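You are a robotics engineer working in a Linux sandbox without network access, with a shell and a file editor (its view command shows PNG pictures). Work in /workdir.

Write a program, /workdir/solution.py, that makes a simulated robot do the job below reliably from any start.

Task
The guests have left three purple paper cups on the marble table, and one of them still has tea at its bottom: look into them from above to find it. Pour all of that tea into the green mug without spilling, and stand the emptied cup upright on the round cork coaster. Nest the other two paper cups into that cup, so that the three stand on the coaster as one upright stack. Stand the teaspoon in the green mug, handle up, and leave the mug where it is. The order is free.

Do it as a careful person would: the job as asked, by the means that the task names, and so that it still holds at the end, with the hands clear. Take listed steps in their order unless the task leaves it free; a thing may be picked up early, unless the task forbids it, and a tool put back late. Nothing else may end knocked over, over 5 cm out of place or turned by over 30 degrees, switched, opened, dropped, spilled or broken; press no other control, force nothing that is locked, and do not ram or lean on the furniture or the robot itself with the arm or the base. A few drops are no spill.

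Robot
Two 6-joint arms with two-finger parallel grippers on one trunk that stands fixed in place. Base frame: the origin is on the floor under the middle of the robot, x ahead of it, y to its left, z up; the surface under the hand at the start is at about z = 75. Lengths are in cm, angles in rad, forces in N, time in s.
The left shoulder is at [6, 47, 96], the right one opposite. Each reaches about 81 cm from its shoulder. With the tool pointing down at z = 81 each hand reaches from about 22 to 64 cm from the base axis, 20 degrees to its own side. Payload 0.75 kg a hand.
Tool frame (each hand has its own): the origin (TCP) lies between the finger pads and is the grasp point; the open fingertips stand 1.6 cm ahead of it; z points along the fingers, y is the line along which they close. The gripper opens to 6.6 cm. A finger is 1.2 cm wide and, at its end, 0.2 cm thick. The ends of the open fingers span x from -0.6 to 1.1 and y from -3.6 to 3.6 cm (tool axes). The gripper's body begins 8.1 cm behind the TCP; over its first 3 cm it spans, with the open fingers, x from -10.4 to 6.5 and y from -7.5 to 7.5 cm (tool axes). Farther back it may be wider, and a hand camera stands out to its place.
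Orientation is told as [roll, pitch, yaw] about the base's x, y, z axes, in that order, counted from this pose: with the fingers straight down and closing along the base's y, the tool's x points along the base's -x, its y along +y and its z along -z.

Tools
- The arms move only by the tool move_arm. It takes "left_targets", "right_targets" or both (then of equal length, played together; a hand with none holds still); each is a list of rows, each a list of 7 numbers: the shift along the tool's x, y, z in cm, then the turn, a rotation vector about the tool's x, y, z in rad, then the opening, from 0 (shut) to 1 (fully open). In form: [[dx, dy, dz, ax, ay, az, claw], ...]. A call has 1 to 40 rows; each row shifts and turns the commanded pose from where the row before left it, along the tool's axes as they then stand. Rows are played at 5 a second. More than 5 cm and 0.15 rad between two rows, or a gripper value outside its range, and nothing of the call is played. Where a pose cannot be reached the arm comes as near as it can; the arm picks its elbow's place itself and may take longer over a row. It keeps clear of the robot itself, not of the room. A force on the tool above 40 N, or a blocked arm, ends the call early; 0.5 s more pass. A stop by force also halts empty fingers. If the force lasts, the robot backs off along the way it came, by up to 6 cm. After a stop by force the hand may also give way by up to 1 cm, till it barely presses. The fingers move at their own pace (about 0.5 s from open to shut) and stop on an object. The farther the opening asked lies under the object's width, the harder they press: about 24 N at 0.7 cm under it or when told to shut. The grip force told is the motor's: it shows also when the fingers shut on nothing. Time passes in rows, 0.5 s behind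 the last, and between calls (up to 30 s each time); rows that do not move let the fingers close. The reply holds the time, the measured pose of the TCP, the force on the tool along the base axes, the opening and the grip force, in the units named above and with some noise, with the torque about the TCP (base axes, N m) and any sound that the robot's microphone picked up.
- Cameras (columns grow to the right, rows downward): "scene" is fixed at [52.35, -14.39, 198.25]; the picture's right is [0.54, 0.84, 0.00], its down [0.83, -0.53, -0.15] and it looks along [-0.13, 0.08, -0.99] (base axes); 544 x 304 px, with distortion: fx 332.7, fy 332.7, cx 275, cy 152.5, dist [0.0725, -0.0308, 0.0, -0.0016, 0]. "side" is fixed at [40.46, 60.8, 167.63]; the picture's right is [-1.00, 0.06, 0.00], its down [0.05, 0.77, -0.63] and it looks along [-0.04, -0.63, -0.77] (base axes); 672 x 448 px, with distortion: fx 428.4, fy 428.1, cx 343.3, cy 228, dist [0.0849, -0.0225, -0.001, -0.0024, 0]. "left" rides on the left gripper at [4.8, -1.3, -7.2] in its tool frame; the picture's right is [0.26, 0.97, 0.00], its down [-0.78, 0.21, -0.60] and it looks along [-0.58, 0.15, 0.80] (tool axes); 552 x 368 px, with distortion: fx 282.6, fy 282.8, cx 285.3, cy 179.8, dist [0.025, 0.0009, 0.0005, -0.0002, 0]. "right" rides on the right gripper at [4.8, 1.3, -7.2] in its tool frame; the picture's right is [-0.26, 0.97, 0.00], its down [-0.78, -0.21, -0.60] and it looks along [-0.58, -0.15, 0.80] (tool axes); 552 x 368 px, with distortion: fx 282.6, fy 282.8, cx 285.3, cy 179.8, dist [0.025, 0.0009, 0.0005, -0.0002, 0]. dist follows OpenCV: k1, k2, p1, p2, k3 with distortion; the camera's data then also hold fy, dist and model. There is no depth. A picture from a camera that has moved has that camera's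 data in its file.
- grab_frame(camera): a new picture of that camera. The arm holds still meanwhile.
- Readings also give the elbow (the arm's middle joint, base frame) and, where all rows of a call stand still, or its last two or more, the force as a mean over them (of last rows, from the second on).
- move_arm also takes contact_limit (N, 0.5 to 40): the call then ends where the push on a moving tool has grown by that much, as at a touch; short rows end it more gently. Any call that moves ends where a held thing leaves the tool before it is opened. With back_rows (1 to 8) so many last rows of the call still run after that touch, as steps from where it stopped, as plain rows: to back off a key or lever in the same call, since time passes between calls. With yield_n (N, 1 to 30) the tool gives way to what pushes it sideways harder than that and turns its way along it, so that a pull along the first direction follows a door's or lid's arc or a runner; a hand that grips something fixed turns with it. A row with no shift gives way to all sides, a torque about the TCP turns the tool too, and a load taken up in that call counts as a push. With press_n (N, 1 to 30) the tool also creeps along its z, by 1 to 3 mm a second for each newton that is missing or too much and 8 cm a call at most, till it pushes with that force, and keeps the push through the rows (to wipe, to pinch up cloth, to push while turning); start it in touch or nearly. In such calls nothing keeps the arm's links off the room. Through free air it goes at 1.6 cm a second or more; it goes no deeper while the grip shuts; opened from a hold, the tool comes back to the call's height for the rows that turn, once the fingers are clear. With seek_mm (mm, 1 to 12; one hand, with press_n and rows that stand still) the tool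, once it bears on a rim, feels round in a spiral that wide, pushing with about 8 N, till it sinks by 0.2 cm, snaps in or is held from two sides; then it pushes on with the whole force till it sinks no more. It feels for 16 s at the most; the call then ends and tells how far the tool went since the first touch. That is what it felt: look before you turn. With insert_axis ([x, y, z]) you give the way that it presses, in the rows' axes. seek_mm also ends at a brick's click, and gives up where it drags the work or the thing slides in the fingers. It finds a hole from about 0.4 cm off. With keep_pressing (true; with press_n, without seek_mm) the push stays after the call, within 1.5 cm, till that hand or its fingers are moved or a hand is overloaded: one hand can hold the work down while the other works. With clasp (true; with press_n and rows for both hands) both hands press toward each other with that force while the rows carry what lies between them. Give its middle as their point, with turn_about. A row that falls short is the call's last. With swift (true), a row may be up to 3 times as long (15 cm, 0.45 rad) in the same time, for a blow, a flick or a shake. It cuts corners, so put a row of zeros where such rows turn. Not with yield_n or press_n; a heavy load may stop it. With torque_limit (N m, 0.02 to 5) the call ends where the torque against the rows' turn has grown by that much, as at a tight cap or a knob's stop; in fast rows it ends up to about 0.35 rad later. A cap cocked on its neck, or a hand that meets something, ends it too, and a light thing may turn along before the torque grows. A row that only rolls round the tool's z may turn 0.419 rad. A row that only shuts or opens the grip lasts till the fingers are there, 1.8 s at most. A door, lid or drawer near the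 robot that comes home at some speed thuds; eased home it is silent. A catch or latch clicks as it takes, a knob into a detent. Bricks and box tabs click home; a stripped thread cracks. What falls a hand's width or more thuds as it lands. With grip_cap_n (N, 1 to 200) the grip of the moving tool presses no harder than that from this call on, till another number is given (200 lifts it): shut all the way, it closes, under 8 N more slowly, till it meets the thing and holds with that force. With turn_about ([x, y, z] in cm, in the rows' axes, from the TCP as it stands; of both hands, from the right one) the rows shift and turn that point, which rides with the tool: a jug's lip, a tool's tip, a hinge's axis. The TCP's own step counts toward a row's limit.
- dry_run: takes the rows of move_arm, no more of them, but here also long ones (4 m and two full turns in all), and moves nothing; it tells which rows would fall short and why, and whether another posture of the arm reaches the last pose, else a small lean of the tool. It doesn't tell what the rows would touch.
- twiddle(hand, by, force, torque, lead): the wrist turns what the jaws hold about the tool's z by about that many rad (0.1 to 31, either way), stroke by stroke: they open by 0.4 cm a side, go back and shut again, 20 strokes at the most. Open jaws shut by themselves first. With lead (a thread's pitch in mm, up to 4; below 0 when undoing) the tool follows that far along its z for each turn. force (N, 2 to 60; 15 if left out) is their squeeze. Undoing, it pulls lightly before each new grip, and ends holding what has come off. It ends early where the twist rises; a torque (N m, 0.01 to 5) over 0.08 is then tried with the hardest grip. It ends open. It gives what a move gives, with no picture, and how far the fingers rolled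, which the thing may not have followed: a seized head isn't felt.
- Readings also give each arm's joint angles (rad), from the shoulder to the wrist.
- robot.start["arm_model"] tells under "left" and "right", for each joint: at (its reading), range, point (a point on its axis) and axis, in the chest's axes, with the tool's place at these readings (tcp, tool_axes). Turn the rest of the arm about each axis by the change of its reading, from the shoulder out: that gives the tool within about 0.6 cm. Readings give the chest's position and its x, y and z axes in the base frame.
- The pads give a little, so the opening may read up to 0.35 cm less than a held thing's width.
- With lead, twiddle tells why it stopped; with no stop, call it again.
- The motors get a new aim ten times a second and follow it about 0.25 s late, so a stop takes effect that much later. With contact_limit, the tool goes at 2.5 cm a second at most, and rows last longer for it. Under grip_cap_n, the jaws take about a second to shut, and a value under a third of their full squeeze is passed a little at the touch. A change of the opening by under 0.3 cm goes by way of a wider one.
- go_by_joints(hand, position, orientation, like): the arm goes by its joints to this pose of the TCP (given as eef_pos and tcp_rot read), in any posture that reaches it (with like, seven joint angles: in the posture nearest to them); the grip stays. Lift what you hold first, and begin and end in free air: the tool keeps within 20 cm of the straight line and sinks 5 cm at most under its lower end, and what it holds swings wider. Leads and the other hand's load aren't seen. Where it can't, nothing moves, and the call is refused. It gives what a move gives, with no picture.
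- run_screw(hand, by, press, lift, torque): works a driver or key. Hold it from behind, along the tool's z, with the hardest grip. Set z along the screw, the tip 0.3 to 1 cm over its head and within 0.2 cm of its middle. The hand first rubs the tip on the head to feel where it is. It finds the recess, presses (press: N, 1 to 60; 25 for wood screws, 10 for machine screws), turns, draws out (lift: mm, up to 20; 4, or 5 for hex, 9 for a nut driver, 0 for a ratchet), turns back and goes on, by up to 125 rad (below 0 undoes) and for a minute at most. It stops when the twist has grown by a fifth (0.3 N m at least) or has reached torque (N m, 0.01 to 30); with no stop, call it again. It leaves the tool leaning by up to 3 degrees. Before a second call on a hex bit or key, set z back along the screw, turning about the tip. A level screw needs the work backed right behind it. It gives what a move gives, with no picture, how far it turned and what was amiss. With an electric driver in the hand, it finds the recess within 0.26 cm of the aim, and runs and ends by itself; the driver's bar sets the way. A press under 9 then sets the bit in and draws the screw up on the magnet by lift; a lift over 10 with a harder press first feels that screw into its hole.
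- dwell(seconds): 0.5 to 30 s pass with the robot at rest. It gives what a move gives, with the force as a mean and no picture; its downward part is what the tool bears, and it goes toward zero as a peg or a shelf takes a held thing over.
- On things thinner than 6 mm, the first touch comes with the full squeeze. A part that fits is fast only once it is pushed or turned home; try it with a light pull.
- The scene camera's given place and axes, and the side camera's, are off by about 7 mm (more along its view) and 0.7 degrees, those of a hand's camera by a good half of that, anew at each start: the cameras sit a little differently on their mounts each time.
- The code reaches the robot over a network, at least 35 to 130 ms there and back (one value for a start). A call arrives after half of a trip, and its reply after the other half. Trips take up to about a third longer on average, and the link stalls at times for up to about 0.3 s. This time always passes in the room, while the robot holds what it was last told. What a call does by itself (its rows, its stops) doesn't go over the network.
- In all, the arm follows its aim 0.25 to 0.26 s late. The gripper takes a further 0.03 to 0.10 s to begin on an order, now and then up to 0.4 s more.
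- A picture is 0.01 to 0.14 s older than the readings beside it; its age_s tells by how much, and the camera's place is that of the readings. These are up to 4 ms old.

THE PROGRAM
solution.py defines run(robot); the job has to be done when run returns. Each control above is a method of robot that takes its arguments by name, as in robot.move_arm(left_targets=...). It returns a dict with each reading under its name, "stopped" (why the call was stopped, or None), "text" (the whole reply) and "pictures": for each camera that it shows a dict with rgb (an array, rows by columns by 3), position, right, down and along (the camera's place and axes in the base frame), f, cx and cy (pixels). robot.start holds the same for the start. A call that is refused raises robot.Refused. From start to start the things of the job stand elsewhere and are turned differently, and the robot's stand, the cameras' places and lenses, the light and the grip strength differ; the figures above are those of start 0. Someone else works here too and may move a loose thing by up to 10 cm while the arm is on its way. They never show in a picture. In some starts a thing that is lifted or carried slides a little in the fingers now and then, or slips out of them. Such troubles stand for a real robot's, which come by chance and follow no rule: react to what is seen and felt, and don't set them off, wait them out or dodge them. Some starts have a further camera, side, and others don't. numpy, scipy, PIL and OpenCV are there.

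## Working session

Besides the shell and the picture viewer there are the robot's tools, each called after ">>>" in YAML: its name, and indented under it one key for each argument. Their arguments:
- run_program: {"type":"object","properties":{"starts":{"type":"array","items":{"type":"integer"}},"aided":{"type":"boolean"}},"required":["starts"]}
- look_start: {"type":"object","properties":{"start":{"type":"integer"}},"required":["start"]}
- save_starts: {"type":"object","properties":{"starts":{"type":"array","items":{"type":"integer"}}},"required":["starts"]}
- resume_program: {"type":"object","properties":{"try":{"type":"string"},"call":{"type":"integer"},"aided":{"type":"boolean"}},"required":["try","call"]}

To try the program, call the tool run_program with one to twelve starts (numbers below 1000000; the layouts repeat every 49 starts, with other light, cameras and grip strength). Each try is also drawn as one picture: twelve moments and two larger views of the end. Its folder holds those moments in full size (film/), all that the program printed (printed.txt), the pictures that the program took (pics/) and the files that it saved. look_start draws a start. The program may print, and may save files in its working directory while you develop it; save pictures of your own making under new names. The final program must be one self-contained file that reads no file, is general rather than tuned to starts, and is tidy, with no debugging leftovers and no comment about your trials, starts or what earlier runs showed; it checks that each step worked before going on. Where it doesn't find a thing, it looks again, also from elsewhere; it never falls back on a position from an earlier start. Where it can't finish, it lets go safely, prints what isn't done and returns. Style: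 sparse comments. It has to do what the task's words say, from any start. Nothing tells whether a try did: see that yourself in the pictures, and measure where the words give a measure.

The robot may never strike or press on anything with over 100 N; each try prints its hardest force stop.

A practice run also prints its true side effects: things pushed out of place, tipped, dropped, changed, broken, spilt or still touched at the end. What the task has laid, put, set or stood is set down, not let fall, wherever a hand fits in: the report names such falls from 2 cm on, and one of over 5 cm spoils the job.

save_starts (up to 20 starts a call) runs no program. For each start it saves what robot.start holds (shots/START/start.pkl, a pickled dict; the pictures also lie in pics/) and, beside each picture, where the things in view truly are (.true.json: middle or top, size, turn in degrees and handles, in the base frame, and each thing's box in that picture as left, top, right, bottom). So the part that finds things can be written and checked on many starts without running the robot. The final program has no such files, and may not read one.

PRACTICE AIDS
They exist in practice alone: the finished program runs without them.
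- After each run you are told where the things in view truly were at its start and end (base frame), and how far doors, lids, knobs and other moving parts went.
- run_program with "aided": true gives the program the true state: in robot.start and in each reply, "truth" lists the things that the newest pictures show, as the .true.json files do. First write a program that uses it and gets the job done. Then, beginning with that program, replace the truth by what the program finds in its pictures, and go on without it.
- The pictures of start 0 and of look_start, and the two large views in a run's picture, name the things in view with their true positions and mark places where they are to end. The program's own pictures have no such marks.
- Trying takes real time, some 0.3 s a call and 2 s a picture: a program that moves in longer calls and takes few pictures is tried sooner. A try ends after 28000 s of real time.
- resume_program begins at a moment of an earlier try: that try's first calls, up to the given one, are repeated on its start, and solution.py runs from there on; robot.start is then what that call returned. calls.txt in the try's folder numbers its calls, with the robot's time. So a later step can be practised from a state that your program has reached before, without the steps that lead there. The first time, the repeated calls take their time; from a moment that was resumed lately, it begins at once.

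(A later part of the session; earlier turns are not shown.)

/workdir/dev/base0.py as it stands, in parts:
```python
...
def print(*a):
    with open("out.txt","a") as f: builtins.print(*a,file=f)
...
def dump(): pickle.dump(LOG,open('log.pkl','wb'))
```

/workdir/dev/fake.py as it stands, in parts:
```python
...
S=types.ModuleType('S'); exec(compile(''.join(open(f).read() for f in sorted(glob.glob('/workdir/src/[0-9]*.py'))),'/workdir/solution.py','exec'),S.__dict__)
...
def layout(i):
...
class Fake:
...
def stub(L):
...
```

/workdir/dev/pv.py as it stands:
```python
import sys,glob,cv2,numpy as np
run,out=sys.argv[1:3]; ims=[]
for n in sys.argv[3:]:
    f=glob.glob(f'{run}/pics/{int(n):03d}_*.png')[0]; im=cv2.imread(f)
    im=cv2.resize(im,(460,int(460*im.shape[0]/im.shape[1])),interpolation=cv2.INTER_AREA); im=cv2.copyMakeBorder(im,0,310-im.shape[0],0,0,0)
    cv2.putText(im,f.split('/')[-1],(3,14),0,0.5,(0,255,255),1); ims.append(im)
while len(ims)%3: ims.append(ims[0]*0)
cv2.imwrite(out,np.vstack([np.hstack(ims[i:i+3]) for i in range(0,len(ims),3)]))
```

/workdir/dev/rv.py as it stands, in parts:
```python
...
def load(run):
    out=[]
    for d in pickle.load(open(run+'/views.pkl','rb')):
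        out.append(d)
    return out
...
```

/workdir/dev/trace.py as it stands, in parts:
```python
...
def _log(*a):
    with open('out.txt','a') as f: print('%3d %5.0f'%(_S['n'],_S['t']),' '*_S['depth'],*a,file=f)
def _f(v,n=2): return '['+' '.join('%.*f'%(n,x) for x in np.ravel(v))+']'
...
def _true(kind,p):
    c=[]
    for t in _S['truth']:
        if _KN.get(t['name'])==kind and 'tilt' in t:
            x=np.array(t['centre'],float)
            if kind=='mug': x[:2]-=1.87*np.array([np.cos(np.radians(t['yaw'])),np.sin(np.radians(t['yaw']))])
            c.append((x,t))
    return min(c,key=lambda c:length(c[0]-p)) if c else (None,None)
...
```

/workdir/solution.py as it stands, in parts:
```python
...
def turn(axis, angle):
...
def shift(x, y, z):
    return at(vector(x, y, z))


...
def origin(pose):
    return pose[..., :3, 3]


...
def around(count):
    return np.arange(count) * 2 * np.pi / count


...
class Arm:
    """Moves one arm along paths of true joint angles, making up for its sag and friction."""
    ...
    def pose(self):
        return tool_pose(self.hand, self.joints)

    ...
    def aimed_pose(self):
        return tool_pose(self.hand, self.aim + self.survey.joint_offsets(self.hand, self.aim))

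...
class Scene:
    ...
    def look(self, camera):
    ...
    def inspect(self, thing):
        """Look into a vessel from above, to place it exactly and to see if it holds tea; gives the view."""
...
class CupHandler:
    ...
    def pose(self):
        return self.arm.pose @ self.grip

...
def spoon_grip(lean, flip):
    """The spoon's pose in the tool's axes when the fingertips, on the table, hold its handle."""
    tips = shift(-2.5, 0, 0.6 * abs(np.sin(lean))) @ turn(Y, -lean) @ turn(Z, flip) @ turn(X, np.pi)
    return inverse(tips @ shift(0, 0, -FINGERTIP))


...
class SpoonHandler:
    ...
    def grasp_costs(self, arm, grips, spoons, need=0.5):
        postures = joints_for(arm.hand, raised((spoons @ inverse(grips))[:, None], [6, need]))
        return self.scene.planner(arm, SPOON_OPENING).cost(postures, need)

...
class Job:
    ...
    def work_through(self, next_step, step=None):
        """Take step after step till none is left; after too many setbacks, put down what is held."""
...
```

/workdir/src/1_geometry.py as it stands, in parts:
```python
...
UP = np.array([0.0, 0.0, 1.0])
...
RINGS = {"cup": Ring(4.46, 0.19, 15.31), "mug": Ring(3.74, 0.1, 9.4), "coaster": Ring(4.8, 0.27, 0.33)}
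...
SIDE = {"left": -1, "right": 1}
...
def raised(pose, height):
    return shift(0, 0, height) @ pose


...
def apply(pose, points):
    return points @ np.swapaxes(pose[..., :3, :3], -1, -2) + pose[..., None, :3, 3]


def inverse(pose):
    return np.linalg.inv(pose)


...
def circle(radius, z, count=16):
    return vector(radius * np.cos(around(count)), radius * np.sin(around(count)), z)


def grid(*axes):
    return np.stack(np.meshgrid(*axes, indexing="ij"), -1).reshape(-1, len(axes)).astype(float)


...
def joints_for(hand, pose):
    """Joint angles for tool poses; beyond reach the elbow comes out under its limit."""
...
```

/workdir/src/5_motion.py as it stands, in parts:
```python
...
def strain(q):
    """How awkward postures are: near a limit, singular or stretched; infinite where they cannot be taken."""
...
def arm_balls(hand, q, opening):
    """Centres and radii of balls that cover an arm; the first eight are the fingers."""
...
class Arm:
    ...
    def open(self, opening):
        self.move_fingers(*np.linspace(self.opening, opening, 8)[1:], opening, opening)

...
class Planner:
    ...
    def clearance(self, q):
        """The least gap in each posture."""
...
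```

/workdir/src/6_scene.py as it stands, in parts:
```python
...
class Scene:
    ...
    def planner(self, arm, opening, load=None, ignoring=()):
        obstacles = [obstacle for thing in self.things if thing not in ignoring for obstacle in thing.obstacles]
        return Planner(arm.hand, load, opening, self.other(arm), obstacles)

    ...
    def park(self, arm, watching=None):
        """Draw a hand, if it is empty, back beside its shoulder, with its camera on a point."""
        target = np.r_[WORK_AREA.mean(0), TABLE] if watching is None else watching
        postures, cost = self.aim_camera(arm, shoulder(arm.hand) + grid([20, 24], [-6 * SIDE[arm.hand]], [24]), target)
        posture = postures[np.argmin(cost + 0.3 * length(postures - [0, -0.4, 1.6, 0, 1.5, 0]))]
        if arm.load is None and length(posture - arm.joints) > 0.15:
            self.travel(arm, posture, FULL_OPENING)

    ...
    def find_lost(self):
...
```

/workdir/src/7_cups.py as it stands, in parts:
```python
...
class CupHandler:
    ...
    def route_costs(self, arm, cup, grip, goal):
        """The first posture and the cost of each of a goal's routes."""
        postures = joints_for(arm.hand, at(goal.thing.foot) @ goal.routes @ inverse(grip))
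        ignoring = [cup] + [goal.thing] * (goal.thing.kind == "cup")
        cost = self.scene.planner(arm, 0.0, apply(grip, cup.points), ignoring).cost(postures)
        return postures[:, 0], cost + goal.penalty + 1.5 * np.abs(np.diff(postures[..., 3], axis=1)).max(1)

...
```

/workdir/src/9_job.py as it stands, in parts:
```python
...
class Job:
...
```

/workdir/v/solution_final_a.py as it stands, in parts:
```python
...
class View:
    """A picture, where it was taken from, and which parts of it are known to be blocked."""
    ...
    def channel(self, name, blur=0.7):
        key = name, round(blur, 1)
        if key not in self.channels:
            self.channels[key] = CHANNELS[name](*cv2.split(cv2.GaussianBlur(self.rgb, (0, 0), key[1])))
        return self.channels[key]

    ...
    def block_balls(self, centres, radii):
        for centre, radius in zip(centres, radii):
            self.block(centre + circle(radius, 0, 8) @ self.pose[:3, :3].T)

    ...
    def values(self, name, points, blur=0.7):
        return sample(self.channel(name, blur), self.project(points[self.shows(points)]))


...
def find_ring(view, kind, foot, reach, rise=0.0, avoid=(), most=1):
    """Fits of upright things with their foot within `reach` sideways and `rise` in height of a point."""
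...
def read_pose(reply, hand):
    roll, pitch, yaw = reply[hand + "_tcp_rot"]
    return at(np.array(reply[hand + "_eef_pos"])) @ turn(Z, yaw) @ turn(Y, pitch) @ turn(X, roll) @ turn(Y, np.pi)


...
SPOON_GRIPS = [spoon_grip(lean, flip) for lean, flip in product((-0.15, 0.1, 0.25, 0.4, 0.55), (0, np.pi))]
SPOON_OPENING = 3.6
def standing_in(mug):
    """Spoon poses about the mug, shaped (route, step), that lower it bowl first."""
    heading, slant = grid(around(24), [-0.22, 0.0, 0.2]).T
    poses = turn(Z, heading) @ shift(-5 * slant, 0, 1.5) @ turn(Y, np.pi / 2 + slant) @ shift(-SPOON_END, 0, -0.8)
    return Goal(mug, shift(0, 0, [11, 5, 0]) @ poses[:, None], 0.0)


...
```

>>> save_starts:
  starts: [32,38,69,70,71,72,73,74,75,76,77,78,79,80,81,82,83,84,85,86]

```text
shots/32: start.pkl, pics/000_scene.true.json, pics/000_right.true.json, pics/000_left.true.json, pics/000_side.true.json
shots/38: start.pkl, pics/000_scene.true.json, pics/000_right.true.json, pics/000_left.true.json, pics/000_side.true.json
shots/69: start.pkl, pics/000_scene.true.json, pics/000_right.true.json, pics/000_left.true.json, pics/000_side.true.json
shots/70: start.pkl, pics/000_scene.true.json, pics/000_right.true.json, pics/000_left.true.json, pics/000_side.true.json
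shots/71: start.pkl, pics/000_scene.true.json, pics/000_right.true.json, pics/000_left.true.json
shots/72: start.pkl, pics/000_scene.true.json, pics/000_right.true.json, pics/000_left.true.json, pics/000_side.true.json
shots/73: start.pkl, pics/000_scene.true.json, pics/000_right.true.json, pics/000_left.true.json, pics/000_side.true.json
shots/74: start.pkl, pics/000_scene.true.json, pics/000_right.true.json, pics/000_left.true.json, pics/000_side.true.json
shots/75: start.pkl, pics/000_scene.true.json, pics/000_right.true.json, pics/000_left.true.json, pics/000_side.true.json
shots/76: start.pkl, pics/000_scene.true.json, pics/000_right.true.json, pics/000_left.true.json, pics/000_side.true.json
shots/77: start.pkl, pics/000_scene.true.json, pics/000_right.true.json, pics/000_left.true.json, pics/000_side.true.json
shots/78: start.pkl, pics/000_scene.true.json, pics/000_right.true.json, pics/000_left.true.json, pics/000_side.true.json
shots/79: start.pkl, pics/000_scene.true.json, pics/000_right.true.json, pics/000_left.true.json, pics/000_side.true.json
shots/80: start.pkl, pics/000_scene.true.json, pics/000_right.true.json, pics/000_left.true.json, pics/000_side.true.json
shots/81: start.pkl, pics/000_scene.true.json, pics/000_right.true.json, pics/000_left.true.json
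shots/82: start.pkl, pics/000_scene.true.json, pics/000_right.true.json, pics/000_left.true.json, pics/000_side.true.json
shots/83: start.pkl, pics/000_scene.true.json, pics/000_right.true.json, pics/000_left.true.json, pics/000_side.true.json
shots/84: start.pkl, pics/000_scene.true.json, pics/000_right.true.json, pics/000_left.true.json, pics/000_side.true.json
shots/85: start.pkl, pics/000_scene.true.json, pics/000_right.true.json, pics/000_left.true.json, pics/000_side.true.json
shots/86: start.pkl, pics/000_scene.true.json, pics/000_right.true.json, pics/000_left.true.json, pics/000_side.true.json
```

>>> save_starts:
  starts: [87,88,89,90,91,92,980,981,982,983,984,985,986,987,988,989,990,991,992,993]

```text
shots/87: start.pkl, pics/000_scene.true.json, pics/000_right.true.json, pics/000_left.true.json, pics/000_side.true.json
shots/88: start.pkl, pics/000_scene.true.json, pics/000_right.true.json, pics/000_left.true.json, pics/000_side.true.json
shots/89: start.pkl, pics/000_scene.true.json, pics/000_right.true.json, pics/000_left.true.json, pics/000_side.true.json
shots/90: start.pkl, pics/000_scene.true.json, pics/000_right.true.json, pics/000_left.true.json, pics/000_side.true.json
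shots/91: start.pkl, pics/000_scene.true.json, pics/000_right.true.json, pics/000_left.true.json, pics/000_side.true.json
shots/92: start.pkl, pics/000_scene.true.json, pics/000_right.true.json, pics/000_left.true.json, pics/000_side.true.json
shots/980: start.pkl, pics/000_scene.true.json, pics/000_right.true.json, pics/000_left.true.json, pics/000_side.true.json
shots/981: start.pkl, pics/000_scene.true.json, pics/000_right.true.json, pics/000_left.true.json, pics/000_side.true.json
shots/982: start.pkl, pics/000_scene.true.json, pics/000_right.true.json, pics/000_left.true.json, pics/000_side.true.json
shots/983: start.pkl, pics/000_scene.true.json, pics/000_right.true.json, pics/000_left.true.json, pics/000_side.true.json
shots/984: start.pkl, pics/000_scene.true.json, pics/000_right.true.json, pics/000_left.true.json, pics/000_side.true.json
shots/985: start.pkl, pics/000_scene.true.json, pics/000_right.true.json, pics/000_left.true.json, pics/000_side.true.json
shots/986: start.pkl, pics/000_scene.true.json, pics/000_right.true.json, pics/000_left.true.json, pics/000_side.true.json
shots/987: start.pkl, pics/000_scene.true.json, pics/000_right.true.json, pics/000_left.true.json, pics/000_side.true.json
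shots/988: start.pkl, pics/000_scene.true.json, pics/000_right.true.json, pics/000_left.true.json, pics/000_side.true.json
shots/989: start.pkl, pics/000_scene.true.json, pics/000_right.true.json, pics/000_left.true.json, pics/000_side.true.json
shots/990: start.pkl, pics/000_scene.true.json, pics/000_right.true.json, pics/000_left.true.json, pics/000_side.true.json
shots/991: start.pkl, pics/000_scene.true.json, pics/000_right.true.json, pics/000_left.true.json, pics/000_side.true.json
shots/992: start.pkl, pics/000_scene.true.json, pics/000_right.true.json, pics/000_left.true.json, pics/000_side.true.json
shots/993: start.pkl, pics/000_scene.true.json, pics/000_right.true.json, pics/000_left.true.json, pics/000_side.true.json
```

```bash
cd /workdir && grep -n "" runs/046_start32/calls.txt | sed -n 1,3p; ls runs/046_start32/pics | grep png | sed 's/.png//' | tr '\n' ' '; ls runs/046_start32/film
```

```text
1:1 4.3 s move_arm
2:2 8.9 s move_arm
3:3 8.9 s grab_frame
000_left 000_right 000_scene 000_side 004_scene 005_side 007_left 010_left 012_left 015_left 017_left 021_right 024_right 026_right 029_right 031_right 035_left 039_left 043_left 050_right 053_right 058_right 059_scene 062_right 063_right 064_scene 065_side 066_left 070_right 073_right 074_right 075_scene 076_side 077_left 079_right 082_right 084_right 087_right 089_right 093_scene 094_side 095_scene 096_side 098_right 102_right 108_right 114_left 119_left 123_left 124_scene 125_side 127_left 128_left 129_scene 132_left 137_left 139_scene 140_side 142_right 146_left 151_left 153_left 156_left 157_scene 158_side 160_left 161_left 162_scene 166_left 167_left 168_scene 179_left 185_left 193_left 197_left 198_scene 199_side 201_left 202_left 203_scene 207_left 208_left 209_scene 222_left 226_scene 227_side 229_right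 231_right 232_scene 233_side 237_right 239_right 255_scene 256_side 259_scene 260_side 262_right 264_right 265_scene 266_side 269_scene 270_side 273_scene 274_side 276_right 279_right 280_scene 281_side 284_scene 285_side 288_scene 289_side 291_right 293_right 294_scene 295_side 298_scene 299_side 302_scene 303_side 305_right 307_right 308_scene 309_side 314_scene 315_side 318_scene 319_side 321_right 323_right 324_scene 325_side 328_scene 329_side 332_scene 333_side 335_right 337_right 338_scene 339_side 344_scene 345_side 348_scene 349_side 351_right 353_right 354_scene 355_side 360_scene 361_side 364_scene 365_side 367_right 369_right 370_scene 371_side 374_scene 375_side 376_scene 377_side 00_0s.png
01_48s.png
02_124s.png
03_177s.png
04_237s.png
05_321s.png
06_411s.png
07_446s.png
08_478s.png
09_515s.png
10_577s.png
11_585s.png
```

View /workdir/runs/046_start32/film.png

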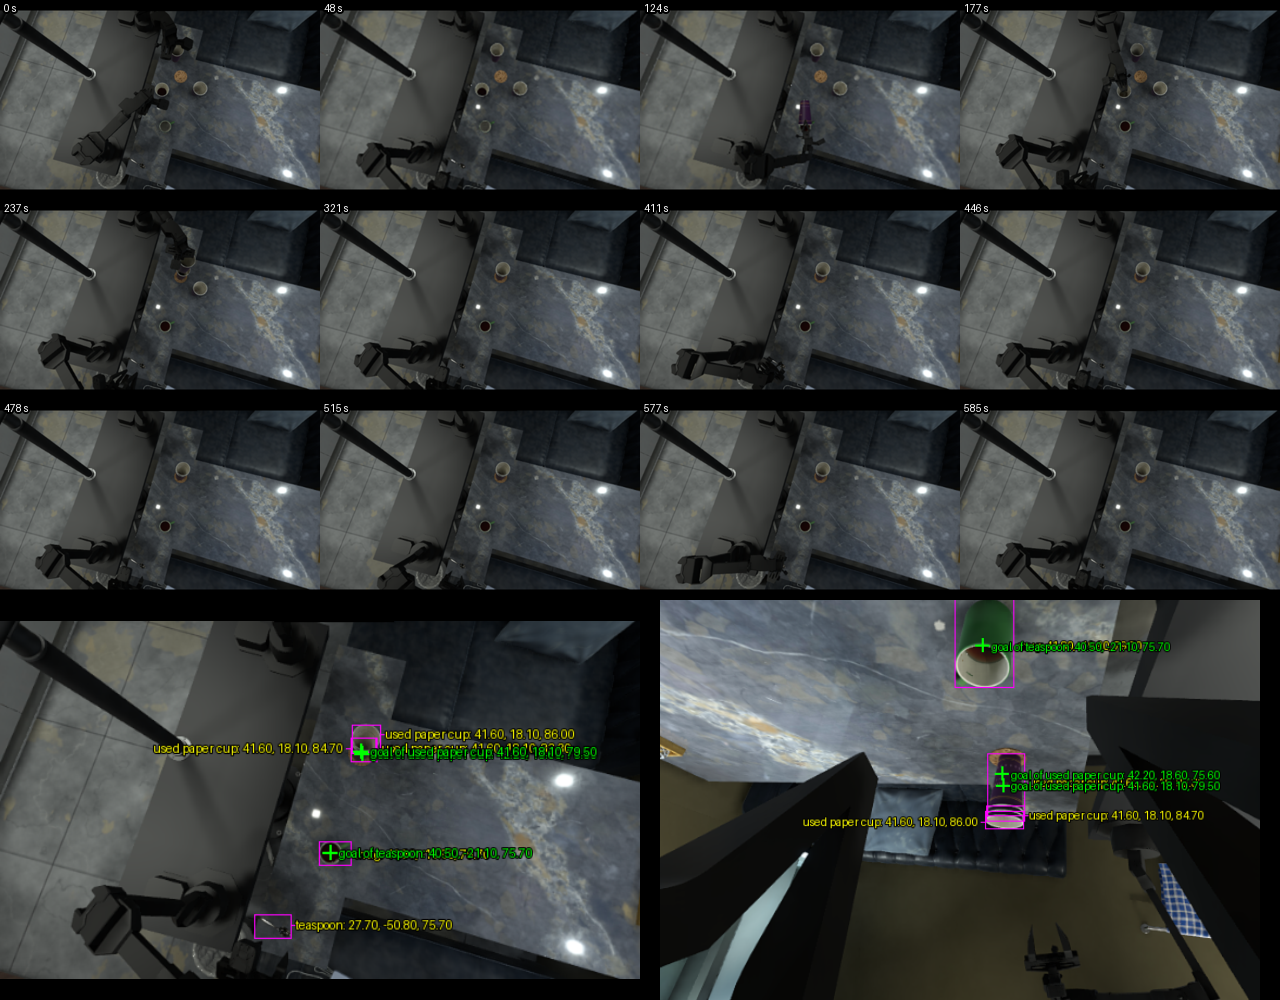

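```bash
cd /workdir && sed -n '/kinematics/,$p' src/1_geometry.py | head -70; sed -n 215,242p runs/046_start32/calls.txt | tr '\n' ';'; python3 - <<'E'
import pickle
s=pickle.load(open('shots/32/start.pkl','rb'))
m=s['arm_model']['right']
for k,v in m.items(): print(k,v)
E
```

```text
215 350.2 s move_arm;216 351.4 s move_arm;217 352.5 s move_arm;218 353.3 s move_arm;219 354.1 s move_arm;220 354.8 s move_arm;221 355.9 s move_arm;222 357.9 s move_arm;223 360.3 s move_arm;224 363.5 s move_arm;225 367.7 s move_arm;226 367.8 s grab_frame;227 367.8 s grab_frame;228 370.3 s move_arm;229 371.8 s move_arm;230 371.8 s grab_frame;231 373.2 s grab_frame;232 376.9 s move_arm;233 377.0 s grab_frame;234 380.9 s move_arm;235 381.0 s grab_frame;236 382.5 s grab_frame;237 382.6 s grab_frame;238 385.2 s move_arm;239 388.3 s move_arm;240 388.3 s grab_frame;241 388.4 s grab_frame;242 390.8 s move_arm;at [1.04667, 0.2234, 0.0, 1.17426, 0.0007, 1.75598, 1.04406]
range [[-3.05433, 3.05433], [-1.81514, 1.22173], [0.0, 0.0], [0.03491, 3.10669], [-3.05433, 3.05433], [-1.8326, 2.19911], [-3.05433, 3.05433]]
point [[6.0, -47.0, -4.81], [6.0, -47.0, 0.0], [6.0, -47.0, 0.0], [12.23, -36.22, 27.93], [22.09, -19.16, 31.38], [27.02, -10.63, 33.1], [26.95, -10.74, 22.63]]
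axis [[0.0, 0.0, 1.0], [-0.8658, 0.5005, 0.0], [0.0, 0.0, 0.0], [-0.8658, 0.5005, 0.0], [0.493, 0.8528, 0.1723], [-0.8658, 0.5004, 0.0006], [-0.0066, -0.0101, -0.9999]]
slides [False, False, False, False, False, False, False]
tcp [26.9, -10.84, 13.13]
tool_axes [[-1.0, -0.0019, 0.0058], [-0.002, 0.9999, -0.0101], [-0.0058, -0.0101, -0.9999]]
```

```bash
cd /workdir && cat > dev/t32.py <<'E'
import sys; sys.path.insert(0,'/workdir/dev')
from fake import *
L=layout(32); stub(L); job=Job(Fake(32)); sc=job.scene; sc.find_lost()
for a in sc.arms: sc.park(a)
arm=sc.arms[1]; sp=L['spoon']; pl=sc.planner(arm,SPOON_OPENING)
for (lean,flip),g in zip(product((-0.15, 0.1, 0.25, 0.4, 0.55),(0,1)),SPOON_GRIPS):
    q=joints_for('right',raised(sp@inverse(g),[6,0.5]))
    print(lean,flip,q.round(2).tolist(),strain(q).round(1),pl.clearance(q).round(1),job.spoon.route_costs(arm,g,standing_in(sc.mug))[1].min().round(1))
E
python3 dev/t32.py; python3 dev/pv.py runs/046_start32 v/a32.png 231 237 239
```

```text
-0.15 0 [[-0.17, -0.05, 2.54, 0.01, 0.8, -3.11], [-0.17, 0.17, 2.57, 0.01, 0.55, -3.12]] [inf inf] [1.7 1.7] inf
-0.15 1 [[-0.17, -0.05, 2.54, 0.01, 0.8, 0.03], [-0.17, 0.17, 2.57, 0.01, 0.55, 0.03]] [0.5 0.6] [4.2 0.4] inf
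0.1 0 [[-0.16, -0.21, 2.72, -0.01, 0.54, -3.09], [-0.16, 0.07, 2.76, -0.02, 0.22, -3.08]] [inf inf] [-1.6 -1.6] inf
0.1 1 [[-0.16, -0.21, 2.72, -0.01, 0.54, 0.05], [-0.16, 0.07, 2.76, -0.02, 0.22, 0.07]] [inf inf] [ 2.2 -1.8] 1.5
0.25 0 [[-0.15, -0.31, 2.82, -0.04, 0.37, -3.05], [-0.15, 0.04, 2.87, -2.4, 0.02, -0.69]] [inf inf] [-3.3 -3.3] inf
0.25 1 [[-0.15, -0.31, 2.82, -0.04, 0.37, 0.09], [-0.15, 0.04, 2.87, -2.4, 0.02, 2.46]] [inf inf] [ 0.9 -2.6] 1.3
0.4 0 [[-0.14, -0.38, 2.93, -0.15, 0.19, -2.93], [-0.14, 0.08, 2.97, -3.05, 0.3, -0.02]] [inf inf] [-4.8 -4.8] inf
0.4 1 [[-0.14, -0.38, 2.93, -0.15, 0.19, 0.21], [-0.14, 0.08, 2.97, -3.05, 0.3, 3.12]] [inf inf] [-1.9 -3.7] 1.1
0.55 0 [[-0.11, -0.4, 3.04, -2.27, 0.07, -0.79], [-0.11, 0.23, 3.06, -3.06, 0.69, 0.02]] [inf inf] [-6.1 -6.1] 1.3
0.55 1 [[-0.11, -0.4, 3.04, -2.27, 0.07, 2.35], [-0.11, 0.23, 3.06, -3.06, 0.69, -3.12]] [inf inf] [-4.7 -4.9] 1.0
```

View /workdir/v/a32.png

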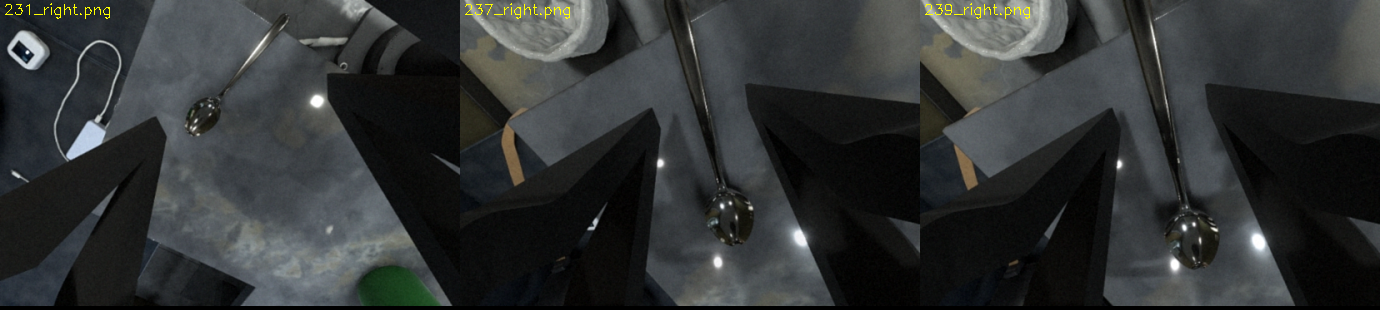

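```bash
cd /workdir && cat build.sh; cat > dev/spoon_only.py <<'E'

def _run(robot):
    job = Job(robot)
    job.work_through(lambda: job.find_lost if job.scene.lost else job.calibrate if job.uncalibrated else None, job.take_stock)
    job.scene.mug.has_tea = True
    def check():
        x,t=_true('spoon',np.zeros(3)); job.scene.inspect(job.scene.mug); job.scene.mug.has_tea=True
        job.scene.look('scene'); x,t=_true('spoon',np.zeros(3))
        job.scene.mug.has_spoon = bool(t is not None and x[2]>79)
    job.check_mug=check
    job.work_through(job.next_spoon_step)
    print('spoon', job.scene.mug.has_spoon)
_pl=Arm.play
def _play(s,poses,openings):
    try: _pl(s,poses,openings)
    finally:
        if s.pose[2,3]<79.5: _log('   play z %.2f aimed %.2f'%(s.pose[2,3],s.aimed_pose[2,3]),'xy',_f(origin(s.pose)[:2]),'open',s.opening,'F',_f(s.readings[s.hand+'_ft_force'],0),'T',_f(s.readings[s.hand+'_torque']))
Arm.play=_play
E
./build.sh && cat dev/spoon_only.py >> solution.py
cat > dev/t_map.py <<'E'
import sys; sys.path.insert(0,'/workdir/dev')
from fake import *
L=layout(20); stub(L); job=Job(Fake(20)) if 0 else None
E
cat > dev/t_map.py <<'E'
import sys; sys.path.insert(0,'/workdir/dev')
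from fake import *
L=layout(38); stub(L); job=Job(Fake(38)); sc=job.scene; sc.find_lost()
for a in sc.arms: sc.park(a)
arm=sc.arms[1]
for leans,need in (((-0.15, 0.1, 0.25, 0.4, 0.55),0.5),((-0.55,-0.35,-0.15, 0.1, 0.25, 0.4, 0.55),0.5),((-0.55,-0.35,-0.15, 0.1, 0.25, 0.4, 0.55),1.2)):
    G=[spoon_grip(l,f) for l,f in product(leans,(0,np.pi))]
    print(leans,need,'headings of 36 without a grip; columns y=-66..-14')
    for x in (22,24,26,27.5,29,32,36,55,60,65):
        row=[]
        for y in range(-66,-10,4):
            sp=shift(x,y,75)@turn(Z,around(36))
            row.append((~np.isfinite(np.min([job.spoon.grasp_costs(arm,g,sp,need) for g in G],0))).sum())
        print('%4.1f'%x,' '.join('%2d'%r for r in row))
E
python3 dev/t_map.py
```

```text
#!/bin/bash
cd /workdir; cat src/[0-9]*.py > solution.py
[ "$1" = final ] || cat dev/trace.py >> solution.py
python3 -c "import solution" && wc -l solution.py; date
1853 solution.py
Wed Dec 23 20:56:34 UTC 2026
(-0.15, 0.1, 0.25, 0.4, 0.55) 0.5 headings of 36 without a grip; columns y=-66..-14
22.0 25 25 25 25 25 25 25 25 25 25 25 25 25 26
24.0 21 21 21 21 21 21 21 21 21 21 21 21 21 22
26.0 13 13 14 15 16 16 16 15 14 13 12 12 12 12
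27.5  0  0  1  2  3  3  3  2  0  0  0  0  0  0
29.0  0  0  0  0  0  0  0  0  0  0  0  0  0  0
32.0  0  0  0  0  0  0  0  0  0  0  0  0  0  0
36.0  0  0  0  0  0  0  0  0  0  0  0  0  0  0
55.0  0  0  0  0  0  0  0  0  0  0  0  0  0  0
60.0  0  0  0  0  0  0  0  0  0  0  0  5 21 23
65.0 22 21 20  3  0  0  0  8 21 22 23 24 26 27
(-0.55, -0.35, -0.15, 0.1, 0.25, 0.4, 0.55) 0.5 headings of 36 without a grip; columns y=-66..-14
22.0 25 25 25 25 25 25 25 25 25 25 25 25 25 26
24.0 14 14 14 14 14 14 14 14 14 14 14 14 14 15
26.0  4  4  4  4  4  4  4  4  4  4  4  4  4  4
27.5  0  0  0  0  0  0  0  0  0  0  0  0  0  0
29.0  0  0  0  0  0  0  0  0  0  0  0  0  0  0
32.0  0  0  0  0  0  0  0  0  0  0  0  0  0  0
36.0  0  0  0  0  0  0  0  0  0  0  0  0  0  0
55.0  0  0  0  0  0  0  0  0  0  0  0  0  0  0
60.0  0  0  0  0  0  0  0  0  0  0  0  3  8 12
65.0  9  7  5  2  0  0  0  3  6  8 12 14 20 27
(-0.55, -0.35, -0.15, 0.1, 0.25, 0.4, 0.55) 1.2 headings of 36 without a grip; columns y=-66..-14
22.0 27 27 27 27 27 27 27 27 27 27 27 27 27 27
24.0 20 21 21 23 23 23 23 21 21 20 20 20 20 21
26.0  6  6  6  6  6  6  6  6  6  6  6  6  7  7
27.5  0  0  0  0  0  0  0  0  0  0  0  0  0  0
29.0  0  0  0  0  0  0  0  0  0  0  0  0  0  0
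32.0  0  0  0  0  0  0  0  0  0  0  0  0  0  0
36.0  0  0  0  0  0  0  0  0  0  0  0  0  0  0
55.0  0  0  0  0  0  0  0  0  0  0  0  0  0  0
60.0  0  0  0  0  0  0  0  0  0  0  0  2  7 12
65.0  9  7  4  0  0  0  0  2  5  8 11 14 18 27
```

>>> run_program:
  starts: [32]
  aided: true

```text
start 32: the program ran to its end; ended at 355 s after 182 calls; force stops 5, the hardest at 40 N; side effects: none; picture: runs/049_start32/film.png
truly, at the start (base frame, cm): used paper cup middle [31.8, 1.8, 82.7], turned -76.0 degrees; mug middle [41.8, -19.9, 79.7], turned 42.0 degrees; coaster top [42.2, 18.6, 75.6], turned 177.0 degrees; used paper cup middle [56.1, 9.4, 82.7], turned 42.0 degrees; used paper cup middle [34.4, 31.5, 82.7], turned 12.0 degrees; cup far top [56.1, 9.4, 75.9], turned 42.0 degrees; teaspoon middle [27.7, -50.8, 75.7], turned -12.0 degrees; mug green top [40.5, -21.1, 75.7], turned 42.0 degrees; coaster middle [42.2, 18.6, 75.3], turned 177.0 degrees
truly, at the end (base frame, cm): used paper cup middle [31.8, 1.8, 82.7], turned -76.0 degrees; mug middle [41.8, -19.9, 79.7], turned 42.0 degrees; coaster top [42.2, 18.6, 75.6], turned 177.0 degrees; used paper cup middle [56.1, 9.4, 82.7], turned 42.0 degrees; cup near top [31.8, 1.8, 75.9], turned -76.0 degrees; used paper cup middle [34.4, 31.5, 82.7], turned 12.0 degrees; cup far top [56.1, 9.4, 75.9], turned 42.0 degrees; teaspoon middle [43.5, -5.7, 75.7], turned -180.0 degrees; mug green top [40.5, -21.1, 75.7], turned 42.0 degrees; coaster middle [42.2, 18.6, 75.3], turned 177.0 degrees
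Setback: the teaspoon is out of reach
Setback: the teaspoon is out of reach
Setback: the teaspoon is out of reach
Setback: the teaspoon is out of reach
Setback: the teaspoon is out of reach
Setback: the teaspoon is out of reach
Setback: the right arm stopped early: stopped in row 3 (right hand): the force on the tool passed its limit at 40 N (the readings are from after the stop); the commanded pose is now the measured one
Setback: the right arm stopped early: stopped in row 4 (right hand): the force on the tool passed its limit at 40 N (the readings are from after the stop); the commanded pose is now the measured one
Setback: the right arm stopped early: stopped in row 3 (right hand): the force on the tool passed its limit at 40 N (the readings are from after the stop); the commanded pose is now the measured one
spoon False
```

```bash
cd /workdir && cp old/solution_run046.py solution.py; grep -v "spoons\|> \|sight" runs/049_start32/out.txt | sed -n '/spoon plan (/,$p' | cut -c1-150 | head -120
```

```text
103   200     spoon plan ('right', 'lean -0.15')
105   210        play z 79.23 aimed 79.17 xy [25.66 -49.28] open 3.6 F [4 -1 9] T [0.01 0.39 0.09]
106   211        play z 79.07 aimed 79.17 xy [25.59 -49.49] open 3.6 F [-3 1 6] T [0.02 -0.05 -0.01]
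108   212        play z 77.67 aimed 77.67 xy [25.58 -49.82] open 3.6 F [4 -0 8] T [0.12 0.40 -0.09]
109   214        play z 77.59 aimed 77.67 xy [25.45 -50.09] open 3.6 F [1 2 5] T [-0.06 -0.31 0.07]
111   215        play z 77.37 aimed 77.47 xy [25.45 -50.17] open 3.6 F [4 1 7] T [0.07 0.43 -0.10]
112   216        play z 77.20 aimed 77.27 xy [25.44 -50.17] open 3.6 F [4 -1 9] T [0.12 0.40 -0.05]
113   217        play z 76.99 aimed 77.07 xy [25.42 -50.18] open 3.6 F [5 -1 8] T [0.08 0.37 -0.06]
114   218        play z 76.80 aimed 76.87 xy [25.38 -50.17] open 3.6 F [4 -1 8] T [0.11 0.41 -0.09]
115   220        play z 76.67 aimed 76.67 xy [25.36 -50.14] open 3.6 F [3 -2 15] T [0.10 0.33 -0.09]
116   221        play z 76.65 aimed 76.47 xy [25.37 -50.15] open 3.6 F [0 -4 31] T [0.30 0.39 -0.12]
117   221        play z 76.69 aimed 76.65 xy [25.33 -50.06] open 3.8 F [-5 -10 4] T [-0.63 -0.53 0.16]
117   221     feel_down want 76.67 at 76.69 aimed 76.65 F [-5 -10 4]
118   224        play z 76.70 aimed 76.65 xy [25.41 -49.65] open 0.68 F [2 -1 -0] T [0.08 0.12 -0.02]
118   224     spoon grip 0.68 32.8 believed [27.6 -50.1 75.7] tilt 0 ('true', '[27.8 -50.3 75.7]', -12.0, 3, [74.9, 76.6])
119   226        play z 79.48 aimed 79.70 xy [25.12 -49.20] open 0.68 F [-1 -0 -13] T [-0.08 -0.41 0.15]
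119   226     spoon grip 0.68 32.8 believed [27.3 -49.6 78.5] tilt 1 ('true', '[27.5 -49.8 78.5]', -12.0, 4, [77.6, 79.4])
123   238      spoon grip 0.68 32.9 believed [43.8 -5.9 80.8] tilt -1 ('true', '[43.4 -5.7 81.0]', 180.0, 1, [80.2, 81.8])
127   241        play z 77.17 aimed 77.17 xy [45.93 -5.88] open 0.68 F [1 1 5] T [-0.26 0.32 -0.07]
128   243        play z 76.98 aimed 77.17 xy [46.14 -5.83] open 0.68 F [-19 -21 3] T [0.32 -0.21 -0.04]
129   245         play z 76.99 aimed 77.17 xy [46.23 -5.82] open 3.56 F [-14 -13 4] T [0.08 0.02 -0.07]
135   259   inspect mug tea False spoon None foot [40.7 -21.2 75.0] ('true', '[43.5 -5.7 75.7]', -180.0, 0, [75.0, 76.4])
144   272     spoon plan ('right', 'lean 0.10')
148   290        play z 78.95 aimed 79.15 xy [46.28 -5.74] open 3.56 F [-8 -9 4] T [0.18 -0.10 0.03]
150   291        play z 77.39 aimed 77.65 xy [46.61 -5.85] open 3.56 F [-24 -24 4] T [-0.22 0.08 -0.02]
151   292        play z 78.04 aimed 77.65 xy [46.86 -5.65] open 3.56 F [-28 -27 2] T [0.34 -0.24 0.00]
152   294        play z 76.57 aimed 77.65 xy [46.48 -6.21] open 3.56 F [27 28 -3] T [-0.22 0.24 -0.01]
153   295        play z 77.29 aimed 77.65 xy [46.64 -6.14] open 3.56 F [12 12 -6] T [-0.18 0.05 0.01]
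154   296        play z 78.10 aimed 77.65 xy [46.88 -5.70] open 3.56 F [-8 -8 -5] T [0.05 -0.17 0.07]
155   298     !! move_arm stopped in row 3 (right hand): the force on the tool passed its limit at 40 N (the readings are from after the stop); the co
155   298        play z 77.07 aimed 77.07 xy [46.64 -5.86] open 3.56 F [16 17 -0] T [-0.35 0.24 0.06]
155   298     SETBACK pick the right arm stopped early: stopped in row 3 (right hand): the force on the tool passed its limit at 40 N (the readings ar
157   302       play z 76.99 aimed 77.07 xy [46.59 -5.88] open 3.56 F [11 11 -0] T [-0.26 0.18 0.04]
159   306    !! move_arm stopped in row 4 (right hand): the force on the tool passed its limit at 40 N (the readings are from after the stop); the com
159   306    SETBACK take_stock the right arm stopped early: stopped in row 4 (right hand): the force on the tool passed its limit at 40 N (the readin
171   331     spoon plan ('right', 'lean 0.10')
173   339        play z 78.97 aimed 79.15 xy [46.85 -5.91] open 3.56 F [6 7 5] T [-0.35 0.21 -0.03]
174   340        play z 78.01 aimed 79.15 xy [46.44 -6.34] open 3.56 F [26 26 -6] T [-0.35 0.22 0.01]
175   341        play z 78.91 aimed 79.15 xy [46.61 -6.11] open 3.56 F [19 18 -6] T [-0.03 0.05 0.03]
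176   342     !! move_arm stopped in row 3 (right hand): the force on the tool passed its limit at 40 N (the readings are from after the stop); the co
176   342        play z 79.02 aimed 79.02 xy [46.58 -6.08] open 3.56 F [2 2 0] T [-0.21 0.15 0.02]
176   342     SETBACK pick the right arm stopped early: stopped in row 3 (right hand): the force on the tool passed its limit at 40 N (the readings ar
178   347        play z 79.02 aimed 79.02 xy [46.59 -6.09] open 3.56 F [2 1 0] T [-0.11 0.09 0.02]
180   351     !! move_arm stopped in row 3 (right hand): the force on the tool passed its limit at 40 N (the readings are from after the stop); the co
180   351     SETBACK take_stock the right arm stopped early: stopped in row 3 (right hand): the force on the tool passed its limit at 40 N (the readi
182   355     !! move_arm stopped in row 4 (right hand): the force on the tool passed its limit at 40 N (the readings are from after the stop); the co
182   355     SETBACK take_stock the right arm stopped early: stopped in row 4 (right hand): the force on the tool passed its limit at 40 N (the readi
182   355  END real 337 cpu 49 [('r cup', [31.8, 1.8, 82.7], 0, [75.0, 90.5]), ('mug', [41.8, -19.9, 79.7], 0, [75.0, 84.5]), ('r cup', [56.1, 9.4, 82
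```

```bash
cd /workdir && grep "settle" runs/049_start32/out.txt | cut -c1-150 | tail -9; cat > dev/t_settle.py <<'E'
import glob,re,numpy as np
R=[]
for f in glob.glob('runs/0[2-9]*/out.txt')+glob.glob('runs/01[3-9]*/out.txt'):
    for l in open(f):
        m=re.search(r'settle \w+ \[(.*?)\] -> \[(.*?)\] (\d+) q \[(.*?)\] F \[(.*?)\]',l)
        if m:
            a,b,n,q,F=[np.array(x.split(),float) for x in m.groups()]; R.append((q[2],np.linalg.norm(b),n[0],np.linalg.norm(F)))
R=np.array(R)
for lo,hi in ((0,.55),(.55,.65),(.65,.75),(.75,.85),(.85,.95),(.95,1.15),(1.15,2),(2,3)):
    r=R[(R[:,0]>lo)&(R[:,0]<=hi)]
    if len(r): print(lo,hi,len(r),'miss',np.percentile(r[:,1],[50,90,100]).round(2),'n',r[:,2].mean().round(1),(r[:,2]>=5).sum(),'F',np.percentile(r[:,3],[50,90,100]).round())
E
python3 dev/t_settle.py
```

```text
109   214     settle right [0.10 0.28 0.00] -> [-0.03 0.01 -0.08] 1 q [-0.2 0.2 2.6 0.0 0.6 0.0] F [1 2 5]
119   226     settle right [-0.29 0.45 -0.22] -> [-0.29 0.45 -0.22] 0 q [-0.2 0.1 2.6 0.1 0.7 -0.0] F [-1 -0 -13]
126   239     settle right [-0.16 0.11 0.13] -> [-0.16 0.11 0.13] 0 q [0.8 0.9 1.0 -0.1 1.2 -2.3] F [-9 -11 4]
128   243     settle right [-0.32 0.12 0.07] -> [-0.11 0.09 -0.14] 1 q [0.8 1.0 1.0 -0.1 1.1 -2.3] F [-19 -21 3]
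132   252     settle right [-0.27 -0.23 -1.65] -> [0.05 0.10 0.16] 1 q [0.8 0.8 0.9 -0.1 1.3 -2.3] F [-3 -3 -9]
148   290     settle right [0.44 0.31 1.59] -> [0.04 -0.00 -0.20] 1 q [0.8 1.1 0.6 0.1 1.5 -2.4] F [-8 -9 4]
158   305    settle right [-0.00 -0.04 -0.63] -> [-0.00 -0.04 -0.63] 0 q [0.8 1.1 0.6 0.1 1.6 -2.4] F [8 8 -8]
161   312    settle right [0.13 0.03 -0.33] -> [0.13 0.03 -0.33] 0 q [0.7 1.1 0.3 0.1 1.8 -2.4] F [-13 -12 0]
179   350     settle right [-0.15 0.03 -0.11] -> [-0.15 0.03 -0.11] 0 q [0.8 1.1 0.5 0.1 1.6 -2.4] F [-6 -5 -8]
0 0.55 3 miss [0.25 0.33 0.36] n 0.0 0 F [11. 16. 18.]
0.55 0.65 6 miss [0.47 0.64 0.64] n 0.5 0 F [13. 34. 40.]
0.65 0.75 11 miss [0.33 0.54 1.  ] n 0.8 0 F [14. 34. 37.]
0.75 0.85 19 miss [0.23 0.38 0.69] n 0.6 0 F [26. 33. 36.]
0.85 0.95 42 miss [0.24 0.4  0.95] n 0.9 2 F [11. 27. 36.]
0.95 1.15 152 miss [0.19 0.35 1.15] n 0.9 3 F [11. 26. 32.]
1.15 2 1225 miss [0.18 0.53 1.18] n 0.6 5 F [ 8. 16. 28.]
2 3 223 miss [0.18 0.44 0.8 ] n 0.3 0 F [ 8. 12. 15.]
```

```bash
cd /workdir && cat > dev/t_warm.py <<'E'
import sys,json,glob,pickle,types; sys.path.insert(0,'/workdir/dev')
from fake import *
from PIL import Image
def pic(f):
    c=json.load(open(f[:-3]+'json')); c['rgb']=np.array(Image.open(f).convert('RGB')); return View(f[:-4].split('_')[-1],c)
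S.looks_like=lambda *a:True
import os
lay={}
for d in glob.glob('/workdir/shots/*'):
    i=int(d.split('/')[-1]); L=layout(i)
    if len(L['cup'])==3 and 'mug' in L and not (L['coaster'][:2]==[30,40]).all(): lay[i]=L
files={}
for i in lay:
    for c in ('scene','side'): files[i,c]=f'/workdir/shots/{i}/pics/000_{c}.png'
rows=[]
def stats(v,kind,f):
    r=RINGS[kind]; rim=apply(f.pose,circle(r.radius-0.1,r.height,48)); ins=apply(f.pose,np.vstack([circle(k*r.radius,r.height,32) for k in (0.6,.75,.9)]))
    tab=np.median(v.values('warm',grid(np.arange(24,70,2.),np.arange(-30,40,2.),[75])))
    return [np.median(v.values('warm',rim)),*np.percentile(v.values('warm',ins),[25,50]),tab,np.median(v.channel('warm')),np.percentile(v.values('light',rim),70),np.percentile(v.values('light',ins),15),origin(f.pose)[2],f.support]
for (i,c),fn in sorted(files.items()):
    if not os.path.exists(fn): continue
    v=pic(fn); L=lay[i]; st=pickle.load(open(f'/workdir/shots/{i}/start.pkl','rb'))
    for h in SIDE: v.block_balls(*arm_balls(h,joints_for(h,read_pose(st,h)),6.6))
    for true,p,kind in [('cup',p,'cup') for p in L['cup']]+[('coaster',L['coaster'],'cup'),('coaster',L['coaster'],'coaster'),('mug',L['mug'],'mug'),('mug',L['mug'],'cup')]:
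        r=RINGS[kind].height; e=v.eye; top=p+RINGS[true].height*UP; top=top+(e-top)*(75+r-top[2])/(e[2]-top[2])
        fs=find_ring(v,kind,top-r*UP,4)
        if fs and fs[0].seen>0.9: rows.append((i,c,true,kind,stats(v,kind,fs[0])))
pickle.dump(rows,open('/tmp/warm.pkl','wb'))
np.set_printoptions(linewidth=200,suppress=True)
print('rim, in25, in50, table, all, rimlight, inlight, z, support | rim-all, in25-all')
for c in ('scene','side'):
  for key in (('cup','cup'),('coaster','cup'),('coaster','coaster'),('mug','mug'),('mug','cup')):
    a=np.array([r[4] for r in rows if r[1]==c and r[2:4]==key])
    if len(a):
        a=np.c_[a,a[:,:2]-a[:,4:5]]
        print(c,key,len(a)); print(np.percentile(a,[0,50,100],axis=0).round(1))
E
python3 dev/t_warm.py
```

```text
rim, in25, in50, table, all, rimlight, inlight, z, support | rim-all, in25-all
scene ('cup', 'cup') 152
[[ -8.4  -3.4   2.7 -22.3 -19.4  77.6   8.5  74.1   0.9   4.4   9.7]
 [  6.9  13.2  16.9  -5.9  -2.1 130.4  45.1  76.2   1.    8.2  14.5]
 [ 14.7  23.8  25.6   4.1   9.1 194.5 125.   78.5   1.   14.6  22.3]]
scene ('coaster', 'cup') 30
[[ 31.3  39.8  42.5 -22.3 -19.4  80.1  71.1  67.    0.9  39.9  48.3]
 [ 44.3  52.1  56.2  -5.5  -0.8 108.1 100.6  67.7   1.   45.9  54. ]
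 [ 53.5  61.9  64.5   4.1   9.1 158.6 146.8  69.7   1.   53.   59.7]]
scene ('coaster', 'coaster') 48
[[ 27.6  38.3  42.1 -22.3 -19.4  64.7  57.1  74.5   0.9  36.6  46.4]
 [ 40.4  51.5  55.7  -5.6  -2.  108.1 102.8  77.4   1.   41.8  53. ]
 [ 47.2  60.5  63.7   4.1   9.1 144.9 147.4  79.3   1.   47.9  58.8]]
scene ('mug', 'mug') 54
[[ -7.8  -5.8  -4.3 -22.3 -19.4  67.9  40.2  76.7   0.8   3.7   5.9]
 [  5.    7.8   9.   -6.6  -2.2 107.8  61.3  78.7   1.    6.5   9.3]
 [ 13.2  16.8  17.8   4.1   9.1 169.2 109.5  80.8   1.   11.6  15.5]]
side ('cup', 'cup') 161
[[ -3.6  -0.1   1.6 -17.2 -10.5  88.4  20.3  73.7   0.9   4.5   7.1]
 [  7.3  14.3  17.3  -6.7  -0.5 138.5  61.6  75.    1.    8.1  15.8]
 [ 16.2  25.8  28.7   1.4   6.5 194.2 136.4  77.    1.   12.6  22.2]]
side ('coaster', 'cup') 13
[[ 45.9  51.4  53.3 -10.2  -5.   91.2  72.1  66.7   0.9  47.3  52.1]
 [ 49.7  54.2  56.8  -5.7  -0.8 118.8  99.3  67.2   1.   50.   55.3]
 [ 55.5  61.7  63.8   1.1   6.5 135.5 119.9  68.5   1.   51.8  56.9]]
side ('coaster', 'coaster') 54
[[ 36.7  19.6  46.5 -17.2 -10.5  72.   58.   73.8   0.7  41.1  22.6]
 [ 45.9  53.5  56.4  -6.7  -0.7 120.6 105.4  76.1   1.   46.7  54.2]
 [ 52.5  60.5  63.2   1.4   6.5 160.6 155.7  78.2   1.   51.4  57.6]]
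side ('mug', 'mug') 52
[[ -4.9  -4.3  -3.  -17.2 -10.5  95.7  30.3  75.4   0.8   3.    1.6]
 [  4.3   6.2   8.2  -6.7  -0.7 119.9  69.3  76.6   1.    5.4   7.6]
 [ 13.7  16.1  17.5   1.4   6.5 159.6  93.9  78.8   1.    9.7  12.4]]
```

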